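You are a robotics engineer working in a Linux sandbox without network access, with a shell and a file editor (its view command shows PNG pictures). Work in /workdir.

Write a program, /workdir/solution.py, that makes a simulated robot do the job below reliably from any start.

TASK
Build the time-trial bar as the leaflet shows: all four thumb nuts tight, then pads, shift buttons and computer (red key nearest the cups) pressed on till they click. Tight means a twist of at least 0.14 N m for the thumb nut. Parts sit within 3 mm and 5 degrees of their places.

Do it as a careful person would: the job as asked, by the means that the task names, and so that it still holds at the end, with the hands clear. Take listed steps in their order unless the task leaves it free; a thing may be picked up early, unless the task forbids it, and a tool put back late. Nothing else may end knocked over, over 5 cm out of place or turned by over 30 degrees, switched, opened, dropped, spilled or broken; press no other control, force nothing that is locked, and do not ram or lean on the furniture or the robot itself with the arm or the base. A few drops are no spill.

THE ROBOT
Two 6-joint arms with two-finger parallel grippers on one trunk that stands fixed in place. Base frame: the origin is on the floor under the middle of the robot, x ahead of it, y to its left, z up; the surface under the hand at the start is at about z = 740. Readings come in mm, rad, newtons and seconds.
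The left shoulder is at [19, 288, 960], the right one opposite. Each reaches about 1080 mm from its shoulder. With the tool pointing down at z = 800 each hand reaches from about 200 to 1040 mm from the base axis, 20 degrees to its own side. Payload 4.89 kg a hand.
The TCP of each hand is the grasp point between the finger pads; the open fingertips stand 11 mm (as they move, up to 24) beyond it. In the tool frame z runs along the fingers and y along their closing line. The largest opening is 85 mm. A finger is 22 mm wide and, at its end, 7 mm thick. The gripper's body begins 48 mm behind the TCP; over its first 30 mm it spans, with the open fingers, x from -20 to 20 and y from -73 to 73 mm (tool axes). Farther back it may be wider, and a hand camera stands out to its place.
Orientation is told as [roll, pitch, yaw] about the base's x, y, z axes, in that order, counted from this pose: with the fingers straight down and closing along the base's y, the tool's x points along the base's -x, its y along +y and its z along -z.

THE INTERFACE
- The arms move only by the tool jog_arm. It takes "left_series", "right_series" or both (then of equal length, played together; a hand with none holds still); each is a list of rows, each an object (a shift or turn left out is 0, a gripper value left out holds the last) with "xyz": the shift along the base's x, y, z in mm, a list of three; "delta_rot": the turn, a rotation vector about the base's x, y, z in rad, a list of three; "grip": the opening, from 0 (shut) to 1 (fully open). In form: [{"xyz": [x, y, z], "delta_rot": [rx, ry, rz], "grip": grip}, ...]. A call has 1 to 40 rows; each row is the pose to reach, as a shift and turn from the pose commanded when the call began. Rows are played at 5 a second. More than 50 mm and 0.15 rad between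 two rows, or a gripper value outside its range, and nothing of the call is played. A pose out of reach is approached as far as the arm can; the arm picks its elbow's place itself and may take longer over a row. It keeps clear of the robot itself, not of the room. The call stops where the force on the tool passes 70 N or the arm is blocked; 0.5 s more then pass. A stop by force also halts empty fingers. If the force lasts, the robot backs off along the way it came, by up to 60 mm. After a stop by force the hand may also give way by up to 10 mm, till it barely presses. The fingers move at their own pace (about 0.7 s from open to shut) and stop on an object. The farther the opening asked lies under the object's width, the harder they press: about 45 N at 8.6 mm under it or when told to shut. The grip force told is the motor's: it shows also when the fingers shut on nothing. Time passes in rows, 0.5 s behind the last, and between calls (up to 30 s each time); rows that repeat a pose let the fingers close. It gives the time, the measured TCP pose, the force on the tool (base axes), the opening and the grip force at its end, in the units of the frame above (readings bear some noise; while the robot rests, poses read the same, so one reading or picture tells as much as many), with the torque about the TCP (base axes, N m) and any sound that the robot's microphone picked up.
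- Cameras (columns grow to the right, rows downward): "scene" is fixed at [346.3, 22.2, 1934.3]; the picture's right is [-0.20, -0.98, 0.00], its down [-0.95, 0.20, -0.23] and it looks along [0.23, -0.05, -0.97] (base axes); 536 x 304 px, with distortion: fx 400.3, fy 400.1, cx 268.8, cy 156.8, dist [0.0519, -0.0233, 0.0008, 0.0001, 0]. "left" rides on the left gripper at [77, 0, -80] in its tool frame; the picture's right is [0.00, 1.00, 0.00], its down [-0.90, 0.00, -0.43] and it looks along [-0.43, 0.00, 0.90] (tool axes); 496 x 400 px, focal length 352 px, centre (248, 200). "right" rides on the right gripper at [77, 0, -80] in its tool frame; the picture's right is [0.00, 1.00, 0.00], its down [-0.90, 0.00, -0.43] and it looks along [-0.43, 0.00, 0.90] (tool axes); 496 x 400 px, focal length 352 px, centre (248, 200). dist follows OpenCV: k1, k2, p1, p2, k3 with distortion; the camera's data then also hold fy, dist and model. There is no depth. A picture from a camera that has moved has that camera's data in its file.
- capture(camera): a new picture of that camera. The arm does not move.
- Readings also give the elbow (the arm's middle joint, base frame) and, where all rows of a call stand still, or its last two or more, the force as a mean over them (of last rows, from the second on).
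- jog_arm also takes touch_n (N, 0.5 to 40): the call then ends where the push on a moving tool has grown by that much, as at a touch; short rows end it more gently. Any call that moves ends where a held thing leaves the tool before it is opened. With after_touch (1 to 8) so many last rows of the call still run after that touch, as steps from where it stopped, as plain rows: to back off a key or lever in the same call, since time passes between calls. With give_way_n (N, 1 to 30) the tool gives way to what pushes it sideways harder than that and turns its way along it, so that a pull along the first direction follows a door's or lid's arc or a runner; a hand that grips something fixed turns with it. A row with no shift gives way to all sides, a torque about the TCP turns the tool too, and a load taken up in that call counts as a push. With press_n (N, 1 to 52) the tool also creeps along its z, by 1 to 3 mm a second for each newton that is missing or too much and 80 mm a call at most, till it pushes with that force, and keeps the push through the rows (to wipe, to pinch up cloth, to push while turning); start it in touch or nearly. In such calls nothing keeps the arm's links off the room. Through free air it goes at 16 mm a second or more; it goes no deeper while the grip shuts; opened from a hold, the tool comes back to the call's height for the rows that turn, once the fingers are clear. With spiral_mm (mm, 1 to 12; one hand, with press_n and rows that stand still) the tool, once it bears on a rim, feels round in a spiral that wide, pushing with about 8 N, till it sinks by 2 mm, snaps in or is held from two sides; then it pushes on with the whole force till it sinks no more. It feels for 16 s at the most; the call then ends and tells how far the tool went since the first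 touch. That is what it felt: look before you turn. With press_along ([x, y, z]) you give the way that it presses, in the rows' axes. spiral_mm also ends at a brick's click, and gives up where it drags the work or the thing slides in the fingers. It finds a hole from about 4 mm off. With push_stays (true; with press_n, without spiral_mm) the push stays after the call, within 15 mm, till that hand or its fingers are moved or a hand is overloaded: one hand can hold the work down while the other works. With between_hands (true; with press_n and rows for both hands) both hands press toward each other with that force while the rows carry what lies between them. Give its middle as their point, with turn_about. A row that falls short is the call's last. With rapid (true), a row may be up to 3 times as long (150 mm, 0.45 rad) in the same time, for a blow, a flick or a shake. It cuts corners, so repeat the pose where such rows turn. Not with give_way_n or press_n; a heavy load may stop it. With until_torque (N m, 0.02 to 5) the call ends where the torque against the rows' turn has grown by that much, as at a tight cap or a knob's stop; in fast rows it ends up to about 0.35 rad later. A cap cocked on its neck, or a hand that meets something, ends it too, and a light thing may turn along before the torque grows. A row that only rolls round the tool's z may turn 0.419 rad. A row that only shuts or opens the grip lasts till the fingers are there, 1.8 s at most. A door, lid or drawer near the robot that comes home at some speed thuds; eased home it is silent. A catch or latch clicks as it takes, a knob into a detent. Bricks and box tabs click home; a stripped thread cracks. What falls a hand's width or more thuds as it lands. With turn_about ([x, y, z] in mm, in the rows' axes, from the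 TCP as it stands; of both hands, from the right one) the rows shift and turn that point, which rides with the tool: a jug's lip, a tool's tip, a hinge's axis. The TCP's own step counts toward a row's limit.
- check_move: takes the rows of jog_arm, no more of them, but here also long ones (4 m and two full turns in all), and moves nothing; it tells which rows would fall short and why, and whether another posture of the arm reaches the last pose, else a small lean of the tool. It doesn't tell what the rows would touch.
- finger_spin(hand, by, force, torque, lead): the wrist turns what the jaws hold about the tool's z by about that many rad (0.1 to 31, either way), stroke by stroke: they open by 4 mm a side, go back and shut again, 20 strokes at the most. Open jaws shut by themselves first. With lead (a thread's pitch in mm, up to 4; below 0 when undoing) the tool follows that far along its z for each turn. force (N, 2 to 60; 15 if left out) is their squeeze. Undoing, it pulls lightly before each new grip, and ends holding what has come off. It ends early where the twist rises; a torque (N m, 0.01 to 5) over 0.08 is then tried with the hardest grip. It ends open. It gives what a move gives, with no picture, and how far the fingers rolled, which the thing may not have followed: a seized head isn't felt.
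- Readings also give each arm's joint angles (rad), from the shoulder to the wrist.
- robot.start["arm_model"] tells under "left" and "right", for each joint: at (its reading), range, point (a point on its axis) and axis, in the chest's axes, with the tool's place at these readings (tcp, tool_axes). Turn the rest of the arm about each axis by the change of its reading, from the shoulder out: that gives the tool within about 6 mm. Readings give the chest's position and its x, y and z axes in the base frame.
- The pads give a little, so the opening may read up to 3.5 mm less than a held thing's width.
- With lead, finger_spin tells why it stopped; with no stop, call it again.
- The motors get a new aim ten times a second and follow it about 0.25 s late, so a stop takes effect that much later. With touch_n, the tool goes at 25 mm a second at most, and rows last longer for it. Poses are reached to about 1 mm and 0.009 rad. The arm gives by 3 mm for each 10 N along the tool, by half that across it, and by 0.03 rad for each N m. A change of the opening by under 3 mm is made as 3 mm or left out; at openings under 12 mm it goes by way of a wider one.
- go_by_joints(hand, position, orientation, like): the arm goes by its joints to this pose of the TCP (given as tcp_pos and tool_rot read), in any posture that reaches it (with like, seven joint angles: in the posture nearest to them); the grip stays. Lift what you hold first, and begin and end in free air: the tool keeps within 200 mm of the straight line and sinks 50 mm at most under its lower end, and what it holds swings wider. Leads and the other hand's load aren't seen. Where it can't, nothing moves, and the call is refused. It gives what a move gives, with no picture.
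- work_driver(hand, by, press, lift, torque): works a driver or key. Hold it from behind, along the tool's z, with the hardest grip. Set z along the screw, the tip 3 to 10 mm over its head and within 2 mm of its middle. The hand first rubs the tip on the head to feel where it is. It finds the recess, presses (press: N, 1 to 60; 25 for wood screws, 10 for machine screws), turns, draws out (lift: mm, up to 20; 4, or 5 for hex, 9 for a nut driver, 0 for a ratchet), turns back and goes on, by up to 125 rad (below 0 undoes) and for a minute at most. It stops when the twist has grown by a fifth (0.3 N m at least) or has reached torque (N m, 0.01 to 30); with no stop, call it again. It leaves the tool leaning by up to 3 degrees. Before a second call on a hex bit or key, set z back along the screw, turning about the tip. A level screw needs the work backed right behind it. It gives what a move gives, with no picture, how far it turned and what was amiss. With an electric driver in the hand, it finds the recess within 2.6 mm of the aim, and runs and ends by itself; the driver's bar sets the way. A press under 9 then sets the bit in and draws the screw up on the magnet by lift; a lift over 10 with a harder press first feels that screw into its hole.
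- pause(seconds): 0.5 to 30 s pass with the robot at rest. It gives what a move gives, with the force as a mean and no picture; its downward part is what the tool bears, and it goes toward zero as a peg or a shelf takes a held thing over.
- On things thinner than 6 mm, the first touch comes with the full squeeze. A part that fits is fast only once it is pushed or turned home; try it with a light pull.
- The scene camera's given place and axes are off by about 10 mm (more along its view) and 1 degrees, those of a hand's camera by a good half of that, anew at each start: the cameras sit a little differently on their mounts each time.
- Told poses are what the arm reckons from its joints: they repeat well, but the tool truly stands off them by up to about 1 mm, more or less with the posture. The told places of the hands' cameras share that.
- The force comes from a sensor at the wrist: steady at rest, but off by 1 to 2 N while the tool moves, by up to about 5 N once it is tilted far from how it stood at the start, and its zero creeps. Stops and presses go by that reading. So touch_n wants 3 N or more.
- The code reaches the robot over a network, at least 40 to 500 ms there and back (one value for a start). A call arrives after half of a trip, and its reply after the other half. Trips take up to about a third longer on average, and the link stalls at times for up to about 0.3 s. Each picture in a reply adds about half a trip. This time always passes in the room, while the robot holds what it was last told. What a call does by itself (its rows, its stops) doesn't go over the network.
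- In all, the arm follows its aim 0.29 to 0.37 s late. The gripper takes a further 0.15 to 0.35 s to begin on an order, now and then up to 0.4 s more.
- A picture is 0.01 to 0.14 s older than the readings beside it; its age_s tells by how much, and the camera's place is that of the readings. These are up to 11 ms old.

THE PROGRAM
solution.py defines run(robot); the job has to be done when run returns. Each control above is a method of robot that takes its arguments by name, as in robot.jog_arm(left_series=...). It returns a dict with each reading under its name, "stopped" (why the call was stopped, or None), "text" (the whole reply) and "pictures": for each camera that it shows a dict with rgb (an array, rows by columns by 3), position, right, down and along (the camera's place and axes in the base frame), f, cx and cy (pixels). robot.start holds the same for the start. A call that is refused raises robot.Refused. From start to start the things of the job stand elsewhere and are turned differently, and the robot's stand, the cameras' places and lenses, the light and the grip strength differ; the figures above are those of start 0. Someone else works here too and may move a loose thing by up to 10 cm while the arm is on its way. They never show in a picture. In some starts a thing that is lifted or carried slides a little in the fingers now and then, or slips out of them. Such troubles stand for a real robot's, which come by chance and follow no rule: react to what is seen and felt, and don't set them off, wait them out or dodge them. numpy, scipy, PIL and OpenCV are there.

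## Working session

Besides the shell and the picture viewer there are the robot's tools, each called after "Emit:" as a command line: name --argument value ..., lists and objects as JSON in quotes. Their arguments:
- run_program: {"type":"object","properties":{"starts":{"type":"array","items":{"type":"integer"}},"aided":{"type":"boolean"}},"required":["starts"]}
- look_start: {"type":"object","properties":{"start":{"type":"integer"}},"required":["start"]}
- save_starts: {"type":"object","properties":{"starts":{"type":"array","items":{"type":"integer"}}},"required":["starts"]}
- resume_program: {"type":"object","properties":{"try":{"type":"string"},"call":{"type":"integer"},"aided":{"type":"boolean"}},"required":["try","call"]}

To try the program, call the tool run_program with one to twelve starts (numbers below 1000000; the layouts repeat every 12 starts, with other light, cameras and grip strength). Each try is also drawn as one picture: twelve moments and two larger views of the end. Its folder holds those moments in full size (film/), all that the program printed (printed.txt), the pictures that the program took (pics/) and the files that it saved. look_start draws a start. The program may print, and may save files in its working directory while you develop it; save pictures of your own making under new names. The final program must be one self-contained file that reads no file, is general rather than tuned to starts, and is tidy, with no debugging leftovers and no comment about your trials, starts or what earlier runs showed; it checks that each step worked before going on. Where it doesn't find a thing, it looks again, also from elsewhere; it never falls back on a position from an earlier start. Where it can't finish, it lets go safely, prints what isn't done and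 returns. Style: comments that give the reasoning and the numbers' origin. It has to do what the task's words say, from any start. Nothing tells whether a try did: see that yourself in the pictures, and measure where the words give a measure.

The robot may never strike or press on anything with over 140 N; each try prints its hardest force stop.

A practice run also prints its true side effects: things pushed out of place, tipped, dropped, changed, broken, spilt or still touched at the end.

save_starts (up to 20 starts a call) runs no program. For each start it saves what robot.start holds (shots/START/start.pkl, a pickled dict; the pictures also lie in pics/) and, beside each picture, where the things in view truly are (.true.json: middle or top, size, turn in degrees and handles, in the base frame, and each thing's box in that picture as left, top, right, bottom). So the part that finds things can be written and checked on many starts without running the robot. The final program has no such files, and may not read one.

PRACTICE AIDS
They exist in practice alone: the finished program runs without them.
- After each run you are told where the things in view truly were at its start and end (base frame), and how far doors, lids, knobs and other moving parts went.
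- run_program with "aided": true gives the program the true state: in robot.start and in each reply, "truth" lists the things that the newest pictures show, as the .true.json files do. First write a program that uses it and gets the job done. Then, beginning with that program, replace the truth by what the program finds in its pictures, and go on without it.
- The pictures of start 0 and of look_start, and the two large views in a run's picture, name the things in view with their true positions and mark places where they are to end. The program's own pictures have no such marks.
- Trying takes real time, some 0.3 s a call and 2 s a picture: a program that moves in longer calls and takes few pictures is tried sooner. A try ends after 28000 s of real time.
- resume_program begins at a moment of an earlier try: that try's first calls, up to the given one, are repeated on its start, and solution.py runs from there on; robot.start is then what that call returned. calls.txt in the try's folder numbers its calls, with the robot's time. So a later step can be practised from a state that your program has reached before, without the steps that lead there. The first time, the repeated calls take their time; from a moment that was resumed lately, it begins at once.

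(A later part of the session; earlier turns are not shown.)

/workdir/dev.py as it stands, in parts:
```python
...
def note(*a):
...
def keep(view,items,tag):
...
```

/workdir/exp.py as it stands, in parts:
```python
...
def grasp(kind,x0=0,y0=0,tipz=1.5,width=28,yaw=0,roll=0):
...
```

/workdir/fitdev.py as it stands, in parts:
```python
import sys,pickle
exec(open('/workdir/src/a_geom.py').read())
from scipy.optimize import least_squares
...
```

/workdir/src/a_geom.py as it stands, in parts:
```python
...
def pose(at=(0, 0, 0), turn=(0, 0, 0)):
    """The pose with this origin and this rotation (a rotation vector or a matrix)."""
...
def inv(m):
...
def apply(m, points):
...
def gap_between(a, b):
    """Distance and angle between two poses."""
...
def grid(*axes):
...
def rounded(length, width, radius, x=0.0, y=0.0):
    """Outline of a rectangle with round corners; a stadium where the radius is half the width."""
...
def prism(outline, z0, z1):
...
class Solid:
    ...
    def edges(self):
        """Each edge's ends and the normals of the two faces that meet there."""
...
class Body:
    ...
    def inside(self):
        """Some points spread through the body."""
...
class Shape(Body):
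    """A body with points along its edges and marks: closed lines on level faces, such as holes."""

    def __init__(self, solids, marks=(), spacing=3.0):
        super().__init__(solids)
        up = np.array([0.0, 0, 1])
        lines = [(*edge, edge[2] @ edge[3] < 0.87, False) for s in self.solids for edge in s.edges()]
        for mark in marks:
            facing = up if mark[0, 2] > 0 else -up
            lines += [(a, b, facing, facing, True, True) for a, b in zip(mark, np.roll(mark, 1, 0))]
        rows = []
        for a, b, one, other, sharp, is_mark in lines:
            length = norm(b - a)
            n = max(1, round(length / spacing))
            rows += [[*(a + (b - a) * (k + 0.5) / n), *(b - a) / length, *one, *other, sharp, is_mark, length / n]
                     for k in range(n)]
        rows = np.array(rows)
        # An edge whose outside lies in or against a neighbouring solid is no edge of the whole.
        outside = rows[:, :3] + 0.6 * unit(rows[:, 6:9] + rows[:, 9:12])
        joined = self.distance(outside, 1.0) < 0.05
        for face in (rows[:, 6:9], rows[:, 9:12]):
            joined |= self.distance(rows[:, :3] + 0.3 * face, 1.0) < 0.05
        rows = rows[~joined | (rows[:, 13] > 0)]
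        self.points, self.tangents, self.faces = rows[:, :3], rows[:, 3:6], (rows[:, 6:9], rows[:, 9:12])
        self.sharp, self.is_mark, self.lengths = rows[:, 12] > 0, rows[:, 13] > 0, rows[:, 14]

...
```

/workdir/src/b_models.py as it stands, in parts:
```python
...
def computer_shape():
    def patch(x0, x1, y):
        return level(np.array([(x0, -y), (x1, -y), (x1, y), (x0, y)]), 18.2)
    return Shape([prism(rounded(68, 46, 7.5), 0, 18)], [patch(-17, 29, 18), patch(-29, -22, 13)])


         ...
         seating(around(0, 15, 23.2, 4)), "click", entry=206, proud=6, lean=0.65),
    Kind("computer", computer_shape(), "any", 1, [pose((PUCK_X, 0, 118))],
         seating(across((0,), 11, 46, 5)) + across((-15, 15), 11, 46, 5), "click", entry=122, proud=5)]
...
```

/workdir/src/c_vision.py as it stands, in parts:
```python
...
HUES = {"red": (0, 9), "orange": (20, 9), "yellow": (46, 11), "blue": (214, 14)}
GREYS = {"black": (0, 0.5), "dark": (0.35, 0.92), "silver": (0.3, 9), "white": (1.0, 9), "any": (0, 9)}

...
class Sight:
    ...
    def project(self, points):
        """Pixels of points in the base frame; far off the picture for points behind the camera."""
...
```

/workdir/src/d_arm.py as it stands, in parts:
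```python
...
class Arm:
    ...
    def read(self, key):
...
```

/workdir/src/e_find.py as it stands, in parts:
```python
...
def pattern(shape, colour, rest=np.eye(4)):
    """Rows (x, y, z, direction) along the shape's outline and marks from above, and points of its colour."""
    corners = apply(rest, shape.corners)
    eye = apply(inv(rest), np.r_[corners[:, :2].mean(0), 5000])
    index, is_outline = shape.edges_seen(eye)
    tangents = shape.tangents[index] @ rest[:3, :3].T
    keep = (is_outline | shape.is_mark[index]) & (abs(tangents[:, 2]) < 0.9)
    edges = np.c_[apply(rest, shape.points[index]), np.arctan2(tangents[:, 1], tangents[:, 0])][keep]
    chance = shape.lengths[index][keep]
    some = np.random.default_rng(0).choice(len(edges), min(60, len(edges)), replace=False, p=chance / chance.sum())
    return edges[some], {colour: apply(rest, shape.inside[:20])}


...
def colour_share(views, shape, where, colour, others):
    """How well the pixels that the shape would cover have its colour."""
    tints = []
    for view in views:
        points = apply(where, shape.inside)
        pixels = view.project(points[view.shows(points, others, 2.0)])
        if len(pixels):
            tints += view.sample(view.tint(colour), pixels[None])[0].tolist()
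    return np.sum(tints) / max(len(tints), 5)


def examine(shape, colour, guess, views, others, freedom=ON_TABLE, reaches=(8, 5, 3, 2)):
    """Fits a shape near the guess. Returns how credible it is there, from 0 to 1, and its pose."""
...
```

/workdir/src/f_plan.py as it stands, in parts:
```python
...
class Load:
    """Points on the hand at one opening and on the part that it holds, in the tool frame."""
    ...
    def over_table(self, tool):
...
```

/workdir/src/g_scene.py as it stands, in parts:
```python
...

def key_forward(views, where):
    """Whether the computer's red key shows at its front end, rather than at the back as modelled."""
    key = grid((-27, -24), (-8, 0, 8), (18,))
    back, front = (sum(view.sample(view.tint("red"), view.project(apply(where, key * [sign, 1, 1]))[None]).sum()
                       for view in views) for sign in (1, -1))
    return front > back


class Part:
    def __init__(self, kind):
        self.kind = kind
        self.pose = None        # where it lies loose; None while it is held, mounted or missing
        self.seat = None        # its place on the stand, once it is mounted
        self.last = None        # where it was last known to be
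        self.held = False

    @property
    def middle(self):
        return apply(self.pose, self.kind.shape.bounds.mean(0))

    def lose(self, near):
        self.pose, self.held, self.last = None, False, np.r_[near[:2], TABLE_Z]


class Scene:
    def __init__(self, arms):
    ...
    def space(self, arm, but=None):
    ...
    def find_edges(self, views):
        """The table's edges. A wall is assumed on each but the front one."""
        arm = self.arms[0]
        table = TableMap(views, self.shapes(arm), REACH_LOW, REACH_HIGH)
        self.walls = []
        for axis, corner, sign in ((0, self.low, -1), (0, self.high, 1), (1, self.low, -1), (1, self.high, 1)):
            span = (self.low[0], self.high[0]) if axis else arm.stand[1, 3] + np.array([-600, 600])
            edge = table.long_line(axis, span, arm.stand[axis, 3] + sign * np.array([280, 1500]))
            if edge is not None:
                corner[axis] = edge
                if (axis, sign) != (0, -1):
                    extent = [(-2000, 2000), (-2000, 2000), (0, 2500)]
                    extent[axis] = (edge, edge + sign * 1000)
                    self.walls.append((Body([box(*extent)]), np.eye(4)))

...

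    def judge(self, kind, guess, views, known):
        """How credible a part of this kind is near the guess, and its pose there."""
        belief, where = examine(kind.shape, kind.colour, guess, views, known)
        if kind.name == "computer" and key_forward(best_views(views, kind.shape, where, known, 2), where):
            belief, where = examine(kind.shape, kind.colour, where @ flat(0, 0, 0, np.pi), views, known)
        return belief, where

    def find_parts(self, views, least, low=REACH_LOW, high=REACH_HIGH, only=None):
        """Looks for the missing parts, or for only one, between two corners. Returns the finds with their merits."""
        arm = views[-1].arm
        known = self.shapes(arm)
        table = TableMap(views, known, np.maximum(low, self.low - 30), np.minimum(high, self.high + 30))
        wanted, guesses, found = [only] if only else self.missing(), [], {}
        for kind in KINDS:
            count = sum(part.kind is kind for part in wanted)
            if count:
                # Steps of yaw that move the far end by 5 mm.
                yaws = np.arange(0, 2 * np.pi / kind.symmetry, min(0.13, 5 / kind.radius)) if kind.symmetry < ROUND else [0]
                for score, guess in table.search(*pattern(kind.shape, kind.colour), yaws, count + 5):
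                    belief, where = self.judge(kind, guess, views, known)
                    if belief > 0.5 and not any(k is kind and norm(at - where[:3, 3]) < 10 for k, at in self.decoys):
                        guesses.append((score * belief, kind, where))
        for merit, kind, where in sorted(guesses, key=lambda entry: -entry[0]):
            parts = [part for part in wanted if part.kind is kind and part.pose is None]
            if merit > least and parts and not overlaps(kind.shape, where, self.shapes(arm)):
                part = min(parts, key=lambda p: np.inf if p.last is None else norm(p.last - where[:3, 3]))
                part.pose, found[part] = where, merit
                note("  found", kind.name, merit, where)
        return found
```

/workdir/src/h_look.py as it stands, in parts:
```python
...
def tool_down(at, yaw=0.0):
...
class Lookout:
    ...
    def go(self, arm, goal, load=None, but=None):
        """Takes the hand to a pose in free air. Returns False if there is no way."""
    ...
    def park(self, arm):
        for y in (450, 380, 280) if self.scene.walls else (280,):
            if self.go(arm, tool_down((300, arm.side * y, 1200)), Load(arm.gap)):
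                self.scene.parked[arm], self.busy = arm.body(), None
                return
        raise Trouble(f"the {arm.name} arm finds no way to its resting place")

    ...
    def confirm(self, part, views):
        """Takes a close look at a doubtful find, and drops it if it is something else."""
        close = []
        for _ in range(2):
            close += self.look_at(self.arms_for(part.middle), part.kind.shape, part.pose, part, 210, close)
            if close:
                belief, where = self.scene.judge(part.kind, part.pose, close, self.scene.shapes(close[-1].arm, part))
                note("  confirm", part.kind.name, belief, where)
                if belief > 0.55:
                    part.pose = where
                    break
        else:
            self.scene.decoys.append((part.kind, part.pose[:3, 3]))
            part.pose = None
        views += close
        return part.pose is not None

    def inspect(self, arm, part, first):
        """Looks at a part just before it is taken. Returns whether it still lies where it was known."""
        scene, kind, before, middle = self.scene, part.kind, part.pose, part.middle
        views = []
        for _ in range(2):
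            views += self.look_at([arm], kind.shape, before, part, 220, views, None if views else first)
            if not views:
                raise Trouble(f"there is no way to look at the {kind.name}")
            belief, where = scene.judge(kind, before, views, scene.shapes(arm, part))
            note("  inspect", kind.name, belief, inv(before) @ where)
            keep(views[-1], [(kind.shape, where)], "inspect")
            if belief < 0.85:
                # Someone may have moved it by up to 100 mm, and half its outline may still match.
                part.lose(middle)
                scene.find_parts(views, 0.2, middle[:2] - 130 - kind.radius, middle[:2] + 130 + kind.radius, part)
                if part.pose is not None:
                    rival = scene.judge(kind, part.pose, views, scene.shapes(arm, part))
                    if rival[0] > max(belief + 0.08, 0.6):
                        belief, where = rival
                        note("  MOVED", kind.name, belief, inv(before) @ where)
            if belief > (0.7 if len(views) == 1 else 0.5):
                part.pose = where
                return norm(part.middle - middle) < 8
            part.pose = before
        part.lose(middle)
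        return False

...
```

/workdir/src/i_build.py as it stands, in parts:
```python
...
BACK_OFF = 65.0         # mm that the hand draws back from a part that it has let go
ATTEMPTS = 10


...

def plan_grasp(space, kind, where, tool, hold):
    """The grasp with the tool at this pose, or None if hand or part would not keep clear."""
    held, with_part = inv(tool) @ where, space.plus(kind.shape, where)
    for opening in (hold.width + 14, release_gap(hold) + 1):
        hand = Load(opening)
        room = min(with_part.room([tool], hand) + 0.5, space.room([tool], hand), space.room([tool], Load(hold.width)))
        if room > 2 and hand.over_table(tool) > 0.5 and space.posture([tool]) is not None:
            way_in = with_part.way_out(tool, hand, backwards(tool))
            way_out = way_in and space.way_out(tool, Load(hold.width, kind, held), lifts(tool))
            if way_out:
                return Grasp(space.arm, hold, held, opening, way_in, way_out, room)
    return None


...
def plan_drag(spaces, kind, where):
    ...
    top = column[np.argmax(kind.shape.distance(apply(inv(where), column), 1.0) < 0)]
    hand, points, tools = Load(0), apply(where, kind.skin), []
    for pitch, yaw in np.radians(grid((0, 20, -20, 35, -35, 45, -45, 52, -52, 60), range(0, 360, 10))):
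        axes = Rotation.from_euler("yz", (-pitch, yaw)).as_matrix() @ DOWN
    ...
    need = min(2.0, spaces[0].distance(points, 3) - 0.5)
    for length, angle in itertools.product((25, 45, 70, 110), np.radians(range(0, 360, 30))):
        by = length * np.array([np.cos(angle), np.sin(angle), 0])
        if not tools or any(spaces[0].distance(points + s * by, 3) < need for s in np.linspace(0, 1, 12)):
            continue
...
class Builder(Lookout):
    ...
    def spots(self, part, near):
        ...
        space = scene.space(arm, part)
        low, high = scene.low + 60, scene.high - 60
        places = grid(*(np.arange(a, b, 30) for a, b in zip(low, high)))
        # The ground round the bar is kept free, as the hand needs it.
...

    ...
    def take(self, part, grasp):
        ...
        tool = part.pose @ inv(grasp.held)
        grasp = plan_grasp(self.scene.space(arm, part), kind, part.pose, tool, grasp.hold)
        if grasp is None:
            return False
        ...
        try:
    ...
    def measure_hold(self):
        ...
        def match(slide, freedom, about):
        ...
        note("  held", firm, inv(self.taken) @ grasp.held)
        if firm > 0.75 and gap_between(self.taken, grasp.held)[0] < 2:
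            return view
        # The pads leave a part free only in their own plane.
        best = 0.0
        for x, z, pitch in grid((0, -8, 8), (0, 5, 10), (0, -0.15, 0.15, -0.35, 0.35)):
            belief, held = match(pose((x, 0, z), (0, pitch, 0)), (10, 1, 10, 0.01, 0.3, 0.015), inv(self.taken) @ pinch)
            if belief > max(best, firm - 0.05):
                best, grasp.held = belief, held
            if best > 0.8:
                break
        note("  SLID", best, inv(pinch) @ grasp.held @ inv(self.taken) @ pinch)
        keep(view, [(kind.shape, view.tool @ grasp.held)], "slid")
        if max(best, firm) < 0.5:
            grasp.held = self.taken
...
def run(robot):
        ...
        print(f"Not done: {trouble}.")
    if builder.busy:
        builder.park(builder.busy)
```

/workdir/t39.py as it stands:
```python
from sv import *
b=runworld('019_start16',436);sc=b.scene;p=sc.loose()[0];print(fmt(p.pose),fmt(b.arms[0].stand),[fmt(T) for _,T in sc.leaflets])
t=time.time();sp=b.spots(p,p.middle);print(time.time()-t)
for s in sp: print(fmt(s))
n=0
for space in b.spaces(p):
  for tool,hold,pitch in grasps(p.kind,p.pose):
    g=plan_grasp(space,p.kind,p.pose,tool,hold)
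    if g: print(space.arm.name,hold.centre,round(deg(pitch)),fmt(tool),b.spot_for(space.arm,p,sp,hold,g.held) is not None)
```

```bash
cd /workdir && python - <<'E'
import re
def sub(f,a,b,n=1):
    s=open(f).read();assert s.count(a)>=1,(f,a);open(f,'w').write(s.replace(a,b) if n==0 else s.replace(a,b,n))
# walls
sub('src/g_scene.py','''        """The table's edges. A wall is assumed on each but the front one."""''','''        """The table's edges. A wall is assumed on each but the front one, standing out 100 mm past that."""''')
sub('src/g_scene.py','extent = [(-2000, 2000), (-2000, 2000), (0, 2500)]','extent = [(self.low[0] - 100, 2000), (-2000, 2000), (0, 2500)]')
sub('src/h_look.py','''        for y in (450, 380, 280) if self.scene.walls else (280,):
            if self.go(arm, tool_down((300, arm.side * y, 1200)), Load(arm.gap)):''','''        for x, y in grid((300, 420), (450, 380, 280) if self.scene.walls else (280,)):
            if self.go(arm, tool_down((x, arm.side * y, 1200)), Load(arm.gap)):''')
# computer key
sub('src/a_geom.py','''    def __init__(self, solids, marks=(), spacing=3.0):
        super().__init__(solids)
''','''    def __init__(self, solids, marks=(), spacing=3.0, painted=None):
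        super().__init__(solids)
        self.painted = self.inside if painted is None else painted      # where its colour is looked for
''')
sub('src/b_models.py','''    return Shape([prism(rounded(68, 46, 7.5), 0, 18)], [patch(-17, 29, 18), patch(-29, -22, 13)])''','''    # Only the red key, at the back, tells which way round it lies.
    return Shape([prism(rounded(68, 46, 7.5), 0, 18)], [patch(-17, 29, 18), patch(-29, -22, 13)],
                 painted=grid((-26.5, -24.5), (-9, -4.5, 0, 4.5, 9), (18,)))''')
sub('src/b_models.py','computer_shape(), "any"','computer_shape(), "red"')
sub('src/c_vision.py',', "any": (0, 9)}','}')
sub('src/e_find.py','{colour: apply(rest, shape.inside[:20])}','{colour: apply(rest, shape.painted[:20])}')
sub('src/e_find.py','''        points = apply(where, shape.inside)
        pixels = view.project(points[view.shows''','''        points = apply(where, shape.painted)
        pixels = view.project(points[view.shows''')
s=open('src/g_scene.py').read()
s=s[:s.index('def key_forward')]+s[s.index('class Part:'):]
a=s.index('    def judge(');b=s.index('    def find_parts(')
s=s[:a]+s[b:]
s=s.replace('self.judge(kind, guess, views, known)','examine(kind.shape, kind.colour, guess, views, known)')
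open('src/g_scene.py','w').write(s)
sub('src/h_look.py','self.scene.judge(part.kind, part.pose, close,','examine(part.kind.shape, part.kind.colour, part.pose, close,')
sub('src/h_look.py','scene.judge(kind, ','examine(kind.shape, kind.colour, ',0)
# spots, drags, hysteresis, slides
sub('src/i_build.py','''        low, high = scene.low + 60, scene.high - 60
''','''        low, high = scene.low + 60, np.minimum(scene.high - 60, (EASY_REACH, np.inf))
''')
sub('src/i_build.py','ATTEMPTS = 10\n','EASY_REACH = 820.0      # up to this x a hand can turn and lean every way\nATTEMPTS = 10\n')
sub('src/i_build.py','''    for length, angle in itertools.product((25, 45, 70, 110), np.radians(range(0, 360, 30))):
        by = length * np.array([np.cos(angle), np.sin(angle), 0])''','''    # The shortest way, and rather towards the robot.
    for length, angle in itertools.product((25, 45, 70, 110), np.radians(sorted(range(-150, 181, 30), key=abs))):
        by = -length * np.array([np.cos(angle), np.sin(angle), 0])''')
sub('src/i_build.py','def plan_grasp(space, kind, where, tool, hold):','def plan_grasp(space, kind, where, tool, hold, least=2.0):')
sub('src/i_build.py','if room > 2 and hand.over_table(tool) > 0.5 and','if room > least and hand.over_table(tool) > least - 1.5 and')
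sub('src/i_build.py','''        grasp = plan_grasp(self.scene.space(arm, part), kind, part.pose, tool, grasp.hold)
''','''        grasp = plan_grasp(self.scene.space(arm, part), kind, part.pose, tool, grasp.hold, least=1.2)
''')
sub('src/i_build.py','''        if firm > 0.75 and gap_between(self.taken, grasp.held)[0] < 2:
            return view
        # The pads leave a part free only in their own plane.
        best = 0.0
        for x, z, pitch in grid((0, -8, 8), (0, 5, 10), (0, -0.15, 0.15, -0.35, 0.35)):
            belief, held = match(pose((x, 0, z), (0, pitch, 0)), (10, 1, 10, 0.01, 0.3, 0.015), inv(self.taken) @ pinch)
            if belief > max(best, firm - 0.05):
                best, grasp.held = belief, held
            if best > 0.8:
                break
        note("  SLID", best, inv(pinch) @ grasp.held @ inv(self.taken) @ pinch)
        keep(view, [(kind.shape, view.tool @ grasp.held)], "slid")
''','''        # Given more freedom, any shape matches a little better; only a clear gain tells of a slide.
        bar, best = firm + (0.15 if gap_between(self.taken, grasp.held)[0] < 2 else -0.05), 0.0
        if bar > 0.95:
            return view
        # The pads leave a part free only in their own plane.
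        for x, z, pitch in grid((0, -8, 8), (0, 5, 10), (0, -0.15, 0.15, -0.35, 0.35)):
            belief, held = match(pose((x, 0, z), (0, pitch, 0)), (10, 1, 10, 0.01, 0.3, 0.015), inv(self.taken) @ pinch)
            if belief > max(best, bar):
                best, grasp.held = belief, held
            if best > 0.8:
                break
        if best:
            note("  SLID", best, inv(pinch) @ grasp.held @ inv(self.taken) @ pinch)
            keep(view, [(kind.shape, view.tool @ grasp.held)], "slid")
''')
sub('src/i_build.py','''    if builder.busy:
        builder.park(builder.busy)''','''    if builder.busy:
        try:
            builder.park(builder.busy)
        except Trouble as trouble:
            print(trouble)''')
E
python t39.py | tail -22 | cut -c1-100; python t36.py | head -12; python t27.py 0 4 8 9 2>&1 | grep -E "==|computer|unmatched"
```

```text
[ 792.5 -320.   740. ] [  0.   0. 180.]
[ 792.5 -320.   740. ] [   0.    0. -135.]
[ 792.5 -320.   740. ] [  0.   0. -90.]
[ 792.5 -320.   740. ] [  0.   0. -45.]
right (0, 0.0, 11) 24 [1013.2  -303.11  768.97] [179.95 -24.    55.74] True
right (0, 0.0, 11) 36 [1012.17 -304.62  769.32] [179.94 -36.    55.76] True
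right (0, 0.0, 11) 48 [1010.22 -307.49  768.15] [179.93 -48.    55.77] True
right (0, 0.0, 11) 24 [1013.2  -303.11  768.97] [-179.95   24.   -124.26] True
right (0, 0.0, 11) 36 [1012.17 -304.62  769.32] [-179.94   36.   -124.24] True
right (0, 0.0, 11) 48 [1010.22 -307.49  768.15] [-179.93   48.   -124.23] True
right (-15, 0.0, 11) 24 [1021.64 -290.72  769.  ] [179.95 -24.    55.74] True
right (-15, 0.0, 11) 36 [1020.62 -292.22  769.35] [179.94 -36.    55.76] True
right (-15, 0.0, 11) 48 [1018.66 -295.09  768.17] [179.93 -48.    55.77] True
right (-15, 0.0, 11) 24 [1021.64 -290.72  769.  ] [-179.95   24.   -124.26] True
right (-15, 0.0, 11) 36 [1020.62 -292.22  769.35] [-179.94   36.   -124.24] True
right (-15, 0.0, 11) 48 [1018.66 -295.09  768.17] [-179.93   48.   -124.23] True
right (15, 0.0, 11) 24 [1004.75 -315.51  768.95] [179.95 -24.    55.74] True
right (15, 0.0, 11) 36 [1003.72 -317.01  769.3 ] [179.94 -36.    55.76] True
right (15, 0.0, 11) 48 [1001.77 -319.88  768.12] [179.93 -48.    55.77] True
right (15, 0.0, 11) 24 [1004.75 -315.51  768.95] [-179.95   24.   -124.26] True
right (15, 0.0, 11) 36 [1003.72 -317.01  769.3 ] [-179.94   36.   -124.24] True
right (15, 0.0, 11) 48 [1001.77 -319.88  768.12] [-179.93   48.   -124.23] True
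[ 197.5 -950. ] [987.5 510. ]
300 450 [[-134.0, 244.0, 1295.0], [141.0, 481.0, 1442.0], [224.0, 385.0, 1442.0]] False
300 380 [[-175.0, 308.0, 1296.0], [157.0, 455.0, 1442.0], [209.0, 339.0, 1442.0]] False
300 330 [[-183.0, 366.0, 1305.0], [178.0, 436.0, 1442.0], [202.0, 311.0, 1442.0]] True
300 280 [[-169.0, 419.0, 1318.0], [203.0, 409.0, 1442.0], [200.0, 283.0, 1442.0]] True
300 230 [[-138.0, 457.0, 1334.0], [230.0, 375.0, 1442.0], [202.0, 252.0, 1442.0]] True
300 180 [[-100.0, 476.0, 1350.0], [254.0, 335.0, 1442.0], [207.0, 217.0, 1442.0]] True
300 100 [[-34.0, 474.0, 1371.0], [287.0, 261.0, 1442.0], [217.0, 155.0, 1442.0]] True
300 0 [[39.0, 431.0, 1384.0], [317.0, 161.0, 1442.0], [228.0, 70.0, 1442.0]] True
360 450 [[-111.0, 305.0, 1332.0], [208.0, 504.0, 1442.0], [275.0, 397.0, 1442.0]] False
360 380 [[-132.0, 348.0, 1332.0], [225.0, 468.0, 1442.0], [265.0, 348.0, 1442.0]] False
360 330 [[-132.0, 384.0, 1338.0], [242.0, 441.0, 1442.0], [261.0, 315.0, 1442.0]] False
== 0
  found computer 0.78 [ 731.15 -354.2   739.85] [-0.    0.01  8.09]
   unmatched truth [] t 4 11 1
== 4
  found computer 0.71 [1013.79 -301.15  740.32] [   0.04    0.02 -124.2 ]
   unmatched truth [] t 4 12 1
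== 8
  found computer 0.72 [ 725.69 -496.69  739.68] [   0.01   -0.02 -167.77]
   unmatched truth [] t 4 11 1
== 9
  found computer 0.77 [ 836.86 -374.09  739.68] [-0.01  0.   21.93]
   unmatched truth [] t 4 10 1
```

Emit:
run_program --starts '[24,25,26,27,28,29,30,31,32,33,34,35]'

```text
start 24: the simulator could not run this start; take another

start 25: the program ran to its end; ended at 137 s after 61 calls; force stops 0; side effects: none; picture: runs/020_start25/film.png
truly, at the start (base frame, mm): tall red riser middle [868.0, 203.0, 750.0], turned 23.0 degrees; tall red riser middle [512.0, -399.0, 750.0], turned 0.0 degrees; short silver riser middle [640.0, 410.0, 745.0], turned 17.0 degrees; short silver riser middle [846.0, -598.0, 745.0], turned 1.0 degrees; blue bridge middle [798.0, -35.0, 746.0], turned -90.0 degrees; bar extension middle [649.0, 245.0, 782.0], turned -79.0 degrees; bar extension middle [545.0, -273.0, 782.0], turned -93.0 degrees; white arm cup middle [528.0, 375.0, 750.0], turned 33.0 degrees; white arm cup middle [668.0, -387.0, 750.0], turned 120.0 degrees; thumb nut middle [501.0, 106.0, 746.0], turned 19.0 degrees; grey arm pad middle [810.0, 372.0, 750.0], turned -89.0 degrees; orange shift button middle [788.0, 80.0, 752.0], turned 34.0 degrees; thumb nut middle [568.0, 178.0, 746.0], turned -154.0 degrees; thumb nut middle [567.0, -95.0, 746.0], turned 108.0 degrees; grey arm pad middle [388.0, -80.0, 750.0], turned -123.0 degrees; orange shift button middle [454.0, -206.0, 752.0], turned -155.0 degrees
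truly, at the end (base frame, mm): tall red riser middle [868.0, 203.0, 750.0], turned 23.0 degrees; tall red riser middle [512.0, -399.0, 750.0], turned 0.0 degrees; short silver riser middle [640.0, 410.0, 745.0], turned 17.0 degrees; short silver riser middle [846.0, -598.0, 745.0], turned 1.0 degrees; blue bridge middle [798.0, -35.0, 746.0], turned -90.0 degrees; bar extension middle [649.0, 245.0, 782.0], turned -79.0 degrees; bar extension middle [545.0, -273.0, 782.0], turned -93.0 degrees; white arm cup middle [528.0, 375.0, 750.0], turned 33.0 degrees; white arm cup middle [668.0, -387.0, 750.0], turned 120.0 degrees; thumb nut middle [501.0, 106.0, 746.0], turned 19.0 degrees; grey arm pad middle [810.0, 372.0, 750.0], turned -89.0 degrees; orange shift button middle [788.0, 80.0, 752.0], turned 34.0 degrees; thumb nut middle [568.0, 178.0, 746.0], turned -154.0 degrees; thumb nut middle [567.0, -95.0, 746.0], turned 108.0 degrees; grey arm pad middle [388.0, -80.0, 750.0], turned -123.0 degrees; orange shift button middle [454.0, -206.0, 752.0], turned -155.0 degrees
Not done: the right arm fell short.
the right arm fell short

start 26: the program ran to its end; ended at 1837 s after 529 calls; force stops 0; side effects: none; picture: runs/020_start26/film.png
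truly, at the start (base frame, mm): tall red riser middle [448.0, 157.0, 750.0], turned 12.0 degrees; tall red riser middle [444.0, -339.0, 750.0], turned -16.0 degrees; short silver riser middle [439.0, 488.0, 745.0], turned -131.0 degrees; short silver riser middle [659.0, -369.0, 745.0], turned 127.0 degrees; blue bridge middle [673.0, 21.0, 746.0], turned 4.0 degrees; bar extension middle [620.0, 354.0, 782.0], turned -92.0 degrees; bar extension middle [603.0, -132.0, 782.0], turned 109.0 degrees; white arm cup middle [340.0, 283.0, 750.0], turned -22.0 degrees; white arm cup middle [385.0, -175.0, 750.0], turned -36.0 degrees; thumb nut middle [477.0, 61.0, 746.0], turned -137.0 degrees; thumb nut middle [642.0, 146.0, 746.0], turned -175.0 degrees; grey arm pad middle [703.0, 459.0, 750.0], turned 155.0 degrees; orange shift button middle [536.0, 468.0, 752.0], turned -170.0 degrees; thumb nut middle [486.0, -45.0, 746.0], turned 114.0 degrees; thumb nut middle [486.0, -223.0, 746.0], turned -35.0 degrees; grey arm pad middle [652.0, -253.0, 750.0], turned -127.0 degrees
truly, at the end (base frame, mm): blue bridge middle [583.0, 65.0, 856.0], turned -90.0 degrees; bar extension middle [614.0, 120.0, 900.0], turned -90.0 degrees; bar extension middle [614.0, 10.0, 900.0], turned -90.0 degrees; white arm cup middle [550.0, 120.0, 880.0], turned -90.0 degrees; white arm cup middle [550.0, 10.0, 880.0], turned -90.0 degrees; grey arm pad middle [550.0, 120.0, 884.0], turned 89.0 degrees; orange shift button middle [722.0, 120.0, 949.0], turned -161.0 degrees; grey arm pad middle [550.0, 10.0, 884.0], turned -90.0 degrees; orange shift button middle [722.0, 10.0, 949.0], turned -174.0 degrees; bike computer middle [642.0, 65.0, 867.0], turned -90.0 degrees
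Trying again: the red riser is not in the fingers as it should be.
The bar is built.

start 27: the simulator could not run this start; take another

start 28: the program ran to its end; ended at 2056 s after 579 calls; force stops 0; side effects: none; picture: runs/020_start28/film.png
truly, at the start (base frame, mm): tall red riser middle [970.0, 418.0, 750.0], turned 106.0 degrees; tall red riser middle [861.0, -272.0, 750.0], turned 76.0 degrees; short silver riser middle [728.0, 421.0, 745.0], turned 143.0 degrees; short silver riser middle [740.0, -339.0, 745.0], turned -21.0 degrees; blue bridge middle [810.0, 101.0, 746.0], turned -76.0 degrees; bar extension middle [538.0, 145.0, 782.0], turned 176.0 degrees; bar extension middle [476.0, -140.0, 782.0], turned -11.0 degrees; white arm cup middle [663.0, 272.0, 750.0], turned -138.0 degrees; white arm cup middle [626.0, -346.0, 750.0], turned -90.0 degrees; thumb nut middle [519.0, 309.0, 746.0], turned 141.0 degrees; thumb nut middle [864.0, 349.0, 746.0], turned -138.0 degrees; grey arm pad middle [833.0, 263.0, 750.0], turned 24.0 degrees; orange shift button middle [760.0, -20.0, 752.0], turned -75.0 degrees; thumb nut middle [886.0, -120.0, 746.0], turned -144.0 degrees; thumb nut middle [593.0, 25.0, 746.0], turned -126.0 degrees; grey arm pad middle [773.0, -107.0, 750.0], turned 169.0 degrees
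truly, at the end (base frame, mm): tall red riser middle [700.0, -40.0, 830.0], turned 90.0 degrees; short silver riser middle [700.0, -40.0, 845.0], turned -90.0 degrees; blue bridge middle [733.0, 15.0, 856.0], turned -90.0 degrees; bar extension middle [764.0, 70.0, 900.0], turned -90.0 degrees; bar extension middle [764.0, -40.0, 900.0], turned -90.0 degrees; white arm cup middle [700.0, 69.0, 880.0], turned -90.0 degrees; white arm cup middle [701.0, -39.0, 880.0], turned -90.0 degrees; grey arm pad middle [700.0, 69.0, 884.0], turned 90.0 degrees; orange shift button middle [872.0, 70.0, 949.0], turned -78.0 degrees; thumb nut middle [678.0, -40.0, 880.0], turned -107.0 degrees; thumb nut middle [722.0, -40.0, 880.0], turned -114.0 degrees; grey arm pad middle [701.0, -39.0, 884.0], turned 90.0 degrees; orange shift button middle [872.0, -40.0, 949.0], turned -94.0 degrees; bike computer middle [792.0, 15.0, 867.0], turned -90.0 degrees
Trying again: the right hand met something on its way in.
Trying again: the right hand met something on its way in.
Trying again: the right hand met something on its way in.
Trying again: the pad has slid too far in the fingers.
The bar is built.

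start 29: the program ran to its end; ended at 308 s after 114 calls; force stops 0; side effects: none; picture: runs/020_start29/film.png
truly, at the start (base frame, mm): tall red riser middle [867.0, 447.0, 750.0], turned -139.0 degrees; tall red riser middle [536.0, -319.0, 750.0], turned -150.0 degrees; short silver riser middle [835.0, 93.0, 745.0], turned -12.0 degrees; short silver riser middle [1031.0, -415.0, 745.0], turned -21.0 degrees; blue bridge middle [880.0, -83.0, 746.0], turned 95.0 degrees; bar extension middle [650.0, 156.0, 782.0], turned 97.0 degrees; bar extension middle [819.0, -276.0, 782.0], turned -77.0 degrees; white arm cup middle [615.0, 287.0, 750.0], turned 69.0 degrees; white arm cup middle [582.0, -145.0, 750.0], turned 116.0 degrees; thumb nut middle [796.0, 318.0, 746.0], turned -84.0 degrees; thumb nut middle [652.0, 63.0, 746.0], turned -91.0 degrees; grey arm pad middle [897.0, 239.0, 750.0], turned 161.0 degrees; orange shift button middle [1083.0, 238.0, 752.0], turned -133.0 degrees; thumb nut middle [679.0, -3.0, 746.0], turned 92.0 degrees; thumb nut middle [664.0, -336.0, 746.0], turned -5.0 degrees; grey arm pad middle [812.0, -419.0, 750.0], turned -67.0 degrees
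truly, at the end (base frame, mm): tall red riser middle [867.0, 447.0, 750.0], turned -139.0 degrees; tall red riser middle [750.0, 19.0, 830.0], turned -90.0 degrees; short silver riser middle [835.0, 93.0, 745.0], turned -12.0 degrees; short silver riser middle [1074.0, -454.0, 745.0], turned -17.0 degrees; blue bridge middle [880.0, -83.0, 746.0], turned 95.0 degrees; bar extension middle [650.0, 156.0, 782.0], turned 97.0 degrees; bar extension middle [819.0, -276.0, 782.0], turned -77.0 degrees; white arm cup middle [615.0, 287.0, 750.0], turned 69.0 degrees; white arm cup middle [582.0, -145.0, 750.0], turned 116.0 degrees; thumb nut middle [796.0, 318.0, 746.0], turned -84.0 degrees; thumb nut middle [652.0, 63.0, 746.0], turned -91.0 degrees; grey arm pad middle [897.0, 239.0, 750.0], turned 161.0 degrees; orange shift button middle [1083.0, 238.0, 752.0], turned -133.0 degrees; thumb nut middle [679.0, -3.0, 746.0], turned 92.0 degrees; thumb nut middle [664.0, -336.0, 746.0], turned -5.0 degrees; grey arm pad middle [812.0, -419.0, 750.0], turned -67.0 degrees
Trying again: there is no way for the left hand.
Trying again: there is no way for the left hand.
Trying again: there is no way for the left hand.
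Trying again: there is no way for the left hand.
Trying again: there is no way for the left hand.
Trying again: there is no way for the left hand.
Trying again: there is no way for the left hand.
Trying again: there is no way for the left hand.
Trying again: there is no way for the left hand.
Trying again: there is no way for the left hand.
Not done: the red riser could not be mounted.

start 30: the program ran to its end; ended at 749 s after 274 calls; force stops 0; side effects: none; picture: runs/020_start30/film.png
truly, at the start (base frame, mm): tall red riser middle [683.0, 335.0, 750.0], turned 82.0 degrees; tall red riser middle [713.0, -506.0, 750.0], turned -178.0 degrees; short silver riser middle [507.0, 147.0, 745.0], turned 37.0 degrees; short silver riser middle [515.0, -335.0, 745.0], turned -107.0 degrees; blue bridge middle [836.0, -98.0, 746.0], turned -90.0 degrees; bar extension middle [724.0, 140.0, 782.0], turned -67.0 degrees; bar extension middle [718.0, -273.0, 782.0], turned -102.0 degrees; white arm cup middle [775.0, 436.0, 750.0], turned 41.0 degrees; white arm cup middle [688.0, -389.0, 750.0], turned -8.0 degrees; thumb nut middle [629.0, -14.0, 746.0], turned -74.0 degrees; thumb nut middle [508.0, -24.0, 746.0], turned -51.0 degrees; grey arm pad middle [959.0, 274.0, 750.0], turned 9.0 degrees; orange shift button middle [792.0, 45.0, 752.0], turned -175.0 degrees; thumb nut middle [632.0, -175.0, 746.0], turned -162.0 degrees; thumb nut middle [485.0, -422.0, 746.0], turned -43.0 degrees; grey arm pad middle [796.0, -498.0, 750.0], turned 166.0 degrees
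truly, at the end (base frame, mm): tall red riser middle [699.0, -141.0, 830.0], turned -90.0 degrees; tall red riser middle [700.0, -31.0, 830.0], turned -90.0 degrees; short silver riser middle [700.0, -31.0, 845.0], turned 90.0 degrees; short silver riser middle [700.0, -141.0, 845.0], turned -90.0 degrees; blue bridge middle [733.0, -85.0, 856.0], turned -90.0 degrees; bar extension middle [765.0, -141.0, 899.0], turned -90.0 degrees; bar extension middle [765.0, -30.0, 899.0], turned -90.0 degrees; white arm cup middle [775.0, 436.0, 750.0], turned 41.0 degrees; white arm cup middle [687.0, -387.0, 750.0], turned -7.0 degrees; thumb nut middle [629.0, -14.0, 746.0], turned -74.0 degrees; thumb nut middle [508.0, -24.0, 746.0], turned -51.0 degrees; grey arm pad middle [959.0, 274.0, 750.0], turned 9.0 degrees; orange shift button middle [792.0, 45.0, 752.0], turned -175.0 degrees; thumb nut middle [632.0, -175.0, 746.0], turned -162.0 degrees; thumb nut middle [485.0, -422.0, 746.0], turned -43.0 degrees; grey arm pad middle [796.0, -498.0, 750.0], turned 166.0 degrees
Trying again: the left arm was stopped: stopped in row 5 (left hand): the held thing left the tool; the commanded pose is now the measured one.
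Trying again: the left arm was stopped: stopped in row 5 (left hand): the held thing left the tool; the commanded pose is now the measured one.
Trying again: the extension has slid too far in the fingers.
Trying again: the right arm was stopped: stopped in row 5 (right hand): the held thing left the tool; the commanded pose is now the measured one.
Trying again: there is no way to look at the cup.
Trying again: there is no way to look at the cup.
Trying again: there is no way to look at the cup.
Trying again: there is no way to look at the cup.
Trying again: there is no way to look at the cup.
Trying again: there is no way to look at the cup.
Trying again: there is no way to look at the cup.
Trying again: there is no way to look at the cup.
Trying again: there is no way to look at the cup.
Not done: the cup could not be mounted.

start 31: the program ran to its end; ended at 1958 s after 549 calls; force stops 0; side effects: none; picture: runs/020_start31/film.png
truly, at the start (base frame, mm): tall red riser middle [486.0, 203.0, 750.0], turned -131.0 degrees; tall red riser middle [500.0, -195.0, 750.0], turned -51.0 degrees; short silver riser middle [853.0, 558.0, 745.0], turned -119.0 degrees; short silver riser middle [515.0, -322.0, 745.0], turned 12.0 degrees; blue bridge middle [783.0, 47.0, 746.0], turned -96.0 degrees; bar extension middle [764.0, 322.0, 782.0], turned -91.0 degrees; bar extension middle [722.0, -170.0, 782.0], turned -107.0 degrees; white arm cup middle [646.0, 525.0, 750.0], turned -19.0 degrees; white arm cup middle [455.0, -15.0, 750.0], turned 124.0 degrees; thumb nut middle [453.0, 355.0, 746.0], turned -28.0 degrees; thumb nut middle [635.0, 273.0, 746.0], turned 38.0 degrees; grey arm pad middle [858.0, 464.0, 750.0], turned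 -69.0 degrees; orange shift button middle [705.0, 179.0, 752.0], turned 154.0 degrees; thumb nut middle [599.0, 166.0, 746.0], turned -57.0 degrees; thumb nut middle [853.0, -62.0, 746.0], turned -105.0 degrees; grey arm pad middle [764.0, -284.0, 750.0], turned -97.0 degrees
truly, at the end (base frame, mm): tall red riser middle [651.0, 119.0, 830.0], turned -90.0 degrees; tall red riser middle [650.0, 10.0, 830.0], turned -90.0 degrees; short silver riser middle [651.0, 10.0, 845.0], turned 90.0 degrees; short silver riser middle [650.0, 120.0, 845.0], turned 90.0 degrees; blue bridge middle [683.0, 65.0, 856.0], turned -90.0 degrees; bar extension middle [713.0, 10.0, 900.0], turned -90.0 degrees; bar extension middle [713.0, 120.0, 900.0], turned -90.0 degrees; white arm cup middle [650.0, 119.0, 880.0], turned -90.0 degrees; white arm cup middle [650.0, 10.0, 880.0], turned 90.0 degrees; grey arm pad middle [858.0, 464.0, 750.0], turned -69.0 degrees; orange shift button middle [592.0, 341.0, 752.0], turned 172.0 degrees; thumb nut middle [672.0, 10.0, 880.0], turned -19.0 degrees; thumb nut middle [628.0, 10.0, 880.0], turned -61.0 degrees; grey arm pad middle [650.0, 119.0, 884.0], turned -90.0 degrees; bike computer middle [881.0, -297.0, 749.0], turned -7.0 degrees; time-trial bar leaflet middle [984.0, 65.0, 873.0], turned -90.0 degrees
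Trying again: the right arm was stopped: stopped in row 5 (right hand): the held thing left the tool; the commanded pose is now the measured one.
Trying again: the right arm was stopped: stopped in row 5 (right hand): the held thing left the tool; the commanded pose is now the measured one.
Trying again: the left arm was stopped: stopped in row 5 (left hand): the held thing left the tool; the commanded pose is now the measured one.
Trying again: the right arm fell short.
Trying again: the right arm fell short.
Trying again: the right arm fell short.
Trying again: the right arm fell short.
Trying again: the right arm fell short.
Trying again: the right arm fell short.
Trying again: the right arm fell short.
Trying again: the right arm fell short.
Trying again: the right arm fell short.
Trying again: the right arm fell short.
Not done: the pad could not be mounted.
the right arm finds no way to its resting place

start 32: the program ran to its end; ended at 470 s after 210 calls; force stops 0; side effects: none; picture: runs/020_start32/film.png
truly, at the start (base frame, mm): tall red riser middle [727.0, 174.0, 750.0], turned -54.0 degrees; tall red riser middle [667.0, -230.0, 750.0], turned 167.0 degrees; short silver riser middle [619.0, 238.0, 745.0], turned -92.0 degrees; short silver riser middle [856.0, -476.0, 745.0], turned -106.0 degrees; blue bridge middle [732.0, -22.0, 746.0], turned -87.0 degrees; bar extension middle [583.0, 447.0, 782.0], turned -105.0 degrees; bar extension middle [675.0, -340.0, 782.0], turned -83.0 degrees; white arm cup middle [424.0, 180.0, 750.0], turned 5.0 degrees; white arm cup middle [394.0, -390.0, 750.0], turned 78.0 degrees; thumb nut middle [647.0, 146.0, 746.0], turned -169.0 degrees; thumb nut middle [508.0, -210.0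, 746.0], turned 94.0 degrees; grey arm pad middle [805.0, 359.0, 750.0], turned 157.0 degrees; orange shift button middle [677.0, 308.0, 752.0], turned -49.0 degrees; thumb nut middle [560.0, 21.0, 746.0], turned -20.0 degrees; thumb nut middle [398.0, -280.0, 746.0], turned -25.0 degrees; grey arm pad middle [659.0, -424.0, 750.0], turned -92.0 degrees
truly, at the end (base frame, mm): tall red riser middle [600.0, -31.0, 830.0], turned -90.0 degrees; tall red riser middle [600.0, -140.0, 830.0], turned 90.0 degrees; short silver riser middle [600.0, -140.0, 845.0], turned -90.0 degrees; blue bridge middle [633.0, -86.0, 856.0], turned -90.0 degrees; bar extension middle [579.0, 443.0, 782.0], turned -105.0 degrees; bar extension middle [666.0, -30.0, 899.0], turned -90.0 degrees; white arm cup middle [424.0, 180.0, 750.0], turned 5.0 degrees; white arm cup middle [394.0, -390.0, 750.0], turned 78.0 degrees; thumb nut middle [647.0, 146.0, 746.0], turned -169.0 degrees; thumb nut middle [508.0, -210.0, 746.0], turned 94.0 degrees; grey arm pad middle [805.0, 359.0, 750.0], turned 157.0 degrees; orange shift button middle [677.0, 308.0, 752.0], turned -49.0 degrees; thumb nut middle [560.0, 21.0, 746.0], turned -20.0 degrees; thumb nut middle [398.0, -280.0, 746.0], turned -25.0 degrees; grey arm pad middle [659.0, -424.0, 750.0], turned -92.0 degrees; orange shift button middle [513.0, 21.0, 752.0], turned 52.0 degrees
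Trying again: the left arm was stopped: stopped in row 5 (left hand): the held thing left the tool; the commanded pose is now the measured one.
Trying again: there is no way to carry the extension.
Trying again: there is no way to carry the extension.
Trying again: there is no way to carry the extension.
Trying again: there is no way to carry the extension.
Trying again: there is no way to carry the extension.
Trying again: there is no way to carry the extension.
Trying again: there is no way to carry the extension.
Trying again: there is no way to carry the extension.
Trying again: there is no way to carry the extension.
Trying again: there is no way to carry the extension.
Not done: the extension could not be mounted.

start 33: the program ran to its end; ended at 1713 s after 499 calls; force stops 0; side effects: none; picture: runs/020_start33/film.png
truly, at the start (base frame, mm): tall red riser middle [514.0, 75.0, 750.0], turned -24.0 degrees; tall red riser middle [448.0, -175.0, 750.0], turned -127.0 degrees; short silver riser middle [768.0, 246.0, 745.0], turned -145.0 degrees; short silver riser middle [751.0, -470.0, 745.0], turned 88.0 degrees; blue bridge middle [744.0, -10.0, 746.0], turned -88.0 degrees; bar extension middle [505.0, 334.0, 782.0], turned 57.0 degrees; bar extension middle [750.0, -262.0, 782.0], turned -96.0 degrees; white arm cup middle [823.0, 362.0, 750.0], turned 159.0 degrees; white arm cup middle [537.0, -285.0, 750.0], turned -96.0 degrees; thumb nut middle [517.0, 151.0, 746.0], turned 8.0 degrees; thumb nut middle [536.0, -204.0, 746.0], turned 23.0 degrees; grey arm pad middle [657.0, 125.0, 750.0], turned -100.0 degrees; orange shift button middle [700.0, 320.0, 752.0], turned -66.0 degrees; thumb nut middle [444.0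, -277.0, 746.0], turned 28.0 degrees; thumb nut middle [713.0, -128.0, 746.0], turned -8.0 degrees; grey arm pad middle [710.0, -356.0, 750.0], turned -70.0 degrees
truly, at the end (base frame, mm): tall red riser middle [600.0, -40.0, 830.0], turned -90.0 degrees; blue bridge middle [634.0, 15.0, 856.0], turned -90.0 degrees; bar extension middle [664.0, 69.0, 900.0], turned -90.0 degrees; bar extension middle [664.0, -40.0, 900.0], turned -90.0 degrees; white arm cup middle [600.0, 70.0, 880.0], turned 90.0 degrees; white arm cup middle [601.0, -40.0, 880.0], turned -90.0 degrees; grey arm pad middle [600.0, 70.0, 884.0], turned -90.0 degrees; orange shift button middle [772.0, 69.0, 949.0], turned -71.0 degrees; grey arm pad middle [601.0, -40.0, 884.0], turned -91.0 degrees; orange shift button middle [772.0, -40.0, 949.0], turned -112.0 degrees; bike computer middle [693.0, 15.0, 867.0], turned -90.0 degrees
Trying again: the right hand met something on its way in.
The bar is built.

start 34: the program ran to its end; ended at 1961 s after 533 calls; force stops 0; side effects: none; picture: runs/020_start34/film.png
truly, at the start (base frame, mm): tall red riser middle [792.0, 313.0, 750.0], turned 104.0 degrees; tall red riser middle [587.0, -428.0, 750.0], turned -45.0 degrees; short silver riser middle [718.0, 42.0, 745.0], turned -129.0 degrees; short silver riser middle [478.0, -505.0, 745.0], turned -23.0 degrees; blue bridge middle [681.0, -91.0, 746.0], turned -90.0 degrees; bar extension middle [443.0, 124.0, 782.0], turned 86.0 degrees; bar extension middle [646.0, -292.0, 782.0], turned -90.0 degrees; white arm cup middle [513.0, 334.0, 750.0], turned -98.0 degrees; white arm cup middle [333.0, -337.0, 750.0], turned -114.0 degrees; thumb nut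 middle [374.0, -59.0, 746.0], turned 131.0 degrees; thumb nut middle [612.0, 341.0, 746.0], turned 33.0 degrees; grey arm pad middle [704.0, 211.0, 750.0], turned -162.0 degrees; orange shift button middle [640.0, -218.0, 752.0], turned 55.0 degrees; thumb nut middle [512.0, -166.0, 746.0], turned -176.0 degrees; thumb nut middle [488.0, -278.0, 746.0], turned 116.0 degrees; grey arm pad middle [774.0, -469.0, 750.0], turned -74.0 degrees
truly, at the end (base frame, mm): tall red riser middle [550.0, -140.0, 830.0], turned -91.0 degrees; short silver riser middle [550.0, -140.0, 845.0], turned -90.0 degrees; blue bridge middle [583.0, -85.0, 856.0], turned -90.0 degrees; bar extension middle [614.0, -30.0, 900.0], turned -90.0 degrees; bar extension middle [613.0, -140.0, 900.0], turned -90.0 degrees; white arm cup middle [550.0, -30.0, 880.0], turned -90.0 degrees; white arm cup middle [550.0, -140.0, 880.0], turned -90.0 degrees; grey arm pad middle [550.0, -30.0, 884.0], turned -90.0 degrees; orange shift button middle [722.0, -139.0, 949.0], turned -34.0 degrees; thumb nut middle [572.0, -140.0, 880.0], turned 172.0 degrees; thumb nut middle [528.0, -140.0, 880.0], turned 111.0 degrees; grey arm pad middle [550.0, -140.0, 884.0], turned -90.0 degrees; orange shift button middle [722.0, -30.0, 949.0], turned -96.0 degrees; bike computer middle [642.0, -85.0, 867.0], turned -90.0 degrees
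Trying again: the left hand met something on its way in.
The bar is built.

start 35: the simulator could not run this start; take another
```

```bash
cd /workdir; ls runs | grep 020; for s in 25 29; do echo == $s; cut -c1-190 runs/020_start$s/log.txt | grep -v found | tail -32; tail -4 runs/020_start$s/calls.txt; done
```

```text
020_start24
020_start25
020_start26
020_start27
020_start28
020_start29
020_start30
020_start31
020_start32
020_start33
020_start34
020_start35
== 25
[39 68s] stand right [650.8  -35.72 739.92] [-0.07 -0.07 -0.05] [-2.83  2.87 -1.43] [ 0.28 -0.14 -0.06] 0.84
[48 87s] stand left [650.23 -36.19 740.05] [-0.   -0.06  0.  ] [3.31 1.37 1.93] [ 0.2  -0.56  0.01] 0.91
[58 112s] room [-357.5 -915. ] [435.  597.5] 2
58 112.0 s capture
59 127.5 s jog_arm
60 132.3 s jog_arm
61 136.8 s jog_arm
== 29
[97 259s] set aside red riser [867.94 447.08 739.45] [ -0.04   0.12 130.72] 9 True
[99 264s]   inspect red riser 0.99 [-0.14  0.04 -0.24] [-0.03  0.01  0.  ]
[99 264s]   take red riser left hold[0.0, 0.0, 10.0] tilt 24.00 room 7.62 1
[99 264s]   TROUBLE there is no way for the left hand [812.11 390.77 831.14] [-179.92   25.12 -135.15] 85.00 [ 0.   1.4 -0.7]
[99 264s] set aside red riser [868.   446.94 739.2 ] [ -0.08   0.12 130.73] 9 True
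[101 270s]   inspect red riser 0.99 [ 0.1  -0.25  0.14] [-0.03  0.    0.05]
[101 270s]   take red riser left hold[0.0, 0.0, 10.0] tilt 24.00 room 7.62 1
[101 270s]   TROUBLE there is no way for the left hand [812.35 391.84 831.37] [-179.9    25.14 -135.16] 85.00 [ 0.5  1.  -0.7]
[101 270s] set aside red riser [868.13 447.18 739.35] [ -0.1    0.12 130.78] 9 True
[103 275s]   inspect red riser 0.99 [0.   0.03 0.01] [-0.02  0.   -0.04]
[103 275s]   take red riser left hold[0.0, 0.0, 10.0] tilt 24.00 room 7.62 1
[103 275s]   TROUBLE there is no way for the left hand [812.36 391.84 831.38] [-179.9    25.14 -135.16] 85.00 [ 0.4  1.2 -0.8]
[103 275s] set aside red riser [868.1  447.16 739.36] [ -0.12   0.13 130.74] 9 True
[105 280s]   inspect red riser 1.00 [0.   0.03 0.02] [-0.02  0.01  0.  ]
[105 280s]   take red riser left hold[0.0, 0.0, 10.0] tilt 24.00 room 7.62 1
[105 280s]   TROUBLE there is no way for the left hand [812.35 391.84 831.38] [-179.9    25.14 -135.16] 85.00 [ 0.4  1.2 -0.9]
[105 280s] set aside red riser [868.08 447.15 739.38] [ -0.14   0.13 130.74] 9 True
[107 285s]   inspect red riser 0.99 [ 0.   -0.04 -0.02] [-0.01  0.   -0.03]
[107 285s]   take red riser left hold[0.0, 0.0, 10.0] tilt 24.00 room 7.62 1
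[107 285s]   TROUBLE there is no way for the left hand [812.35 391.84 831.38] [-179.9    25.14 -135.16] 85.00 [ 0.4  1.2 -0.7]
[107 285s] set aside red riser [868.11 447.18 739.36] [ -0.15   0.14 130.71] 9 True
[109 290s]   inspect red riser 0.99 [-0.01  0.01  0.01] [-0.01  0.   -0.01]
[109 290s]   take red riser left hold[0.0, 0.0, 10.0] tilt 24.00 room 7.62 1
[109 290s]   TROUBLE there is no way for the left hand [812.35 391.84 831.38] [-179.9    25.14 -135.16] 85.00 [ 0.4  1.1 -0.8]
[109 290s] set aside red riser [868.11 447.17 739.37] [ -0.16   0.14 130.7 ] 9 True
[111 296s]   inspect red riser 1.00 [-0.   -0.02 -0.02] [-0.01  0.   -0.  ]
[111 296s]   take red riser left hold[0.0, 0.0, 10.0] tilt 24.00 room 7.62 1
[111 296s]   TROUBLE there is no way for the left hand [812.36 391.84 831.38] [-179.9    25.14 -135.16] 85.00 [ 0.5  1.2 -0.8]
[111 296s] set aside red riser [868.13 447.18 739.35] [ -0.17   0.14 130.7 ] 9 True
[113 301s]   inspect red riser 0.99 [ 0.   -0.01 -0.02] [-0.01  0.   -0.  ]
[113 301s]   take red riser left hold[0.0, 0.0, 10.0] tilt 24.00 room 7.62 1
[113 301s]   TROUBLE there is no way for the left hand [812.35 391.84 831.38] [-179.9    25.14 -135.16] 85.00 [ 0.4  1.4 -0.7]
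111 296.6 s capture
112 300.9 s jog_arm
113 302.0 s capture
114 307.7 s jog_arm
```

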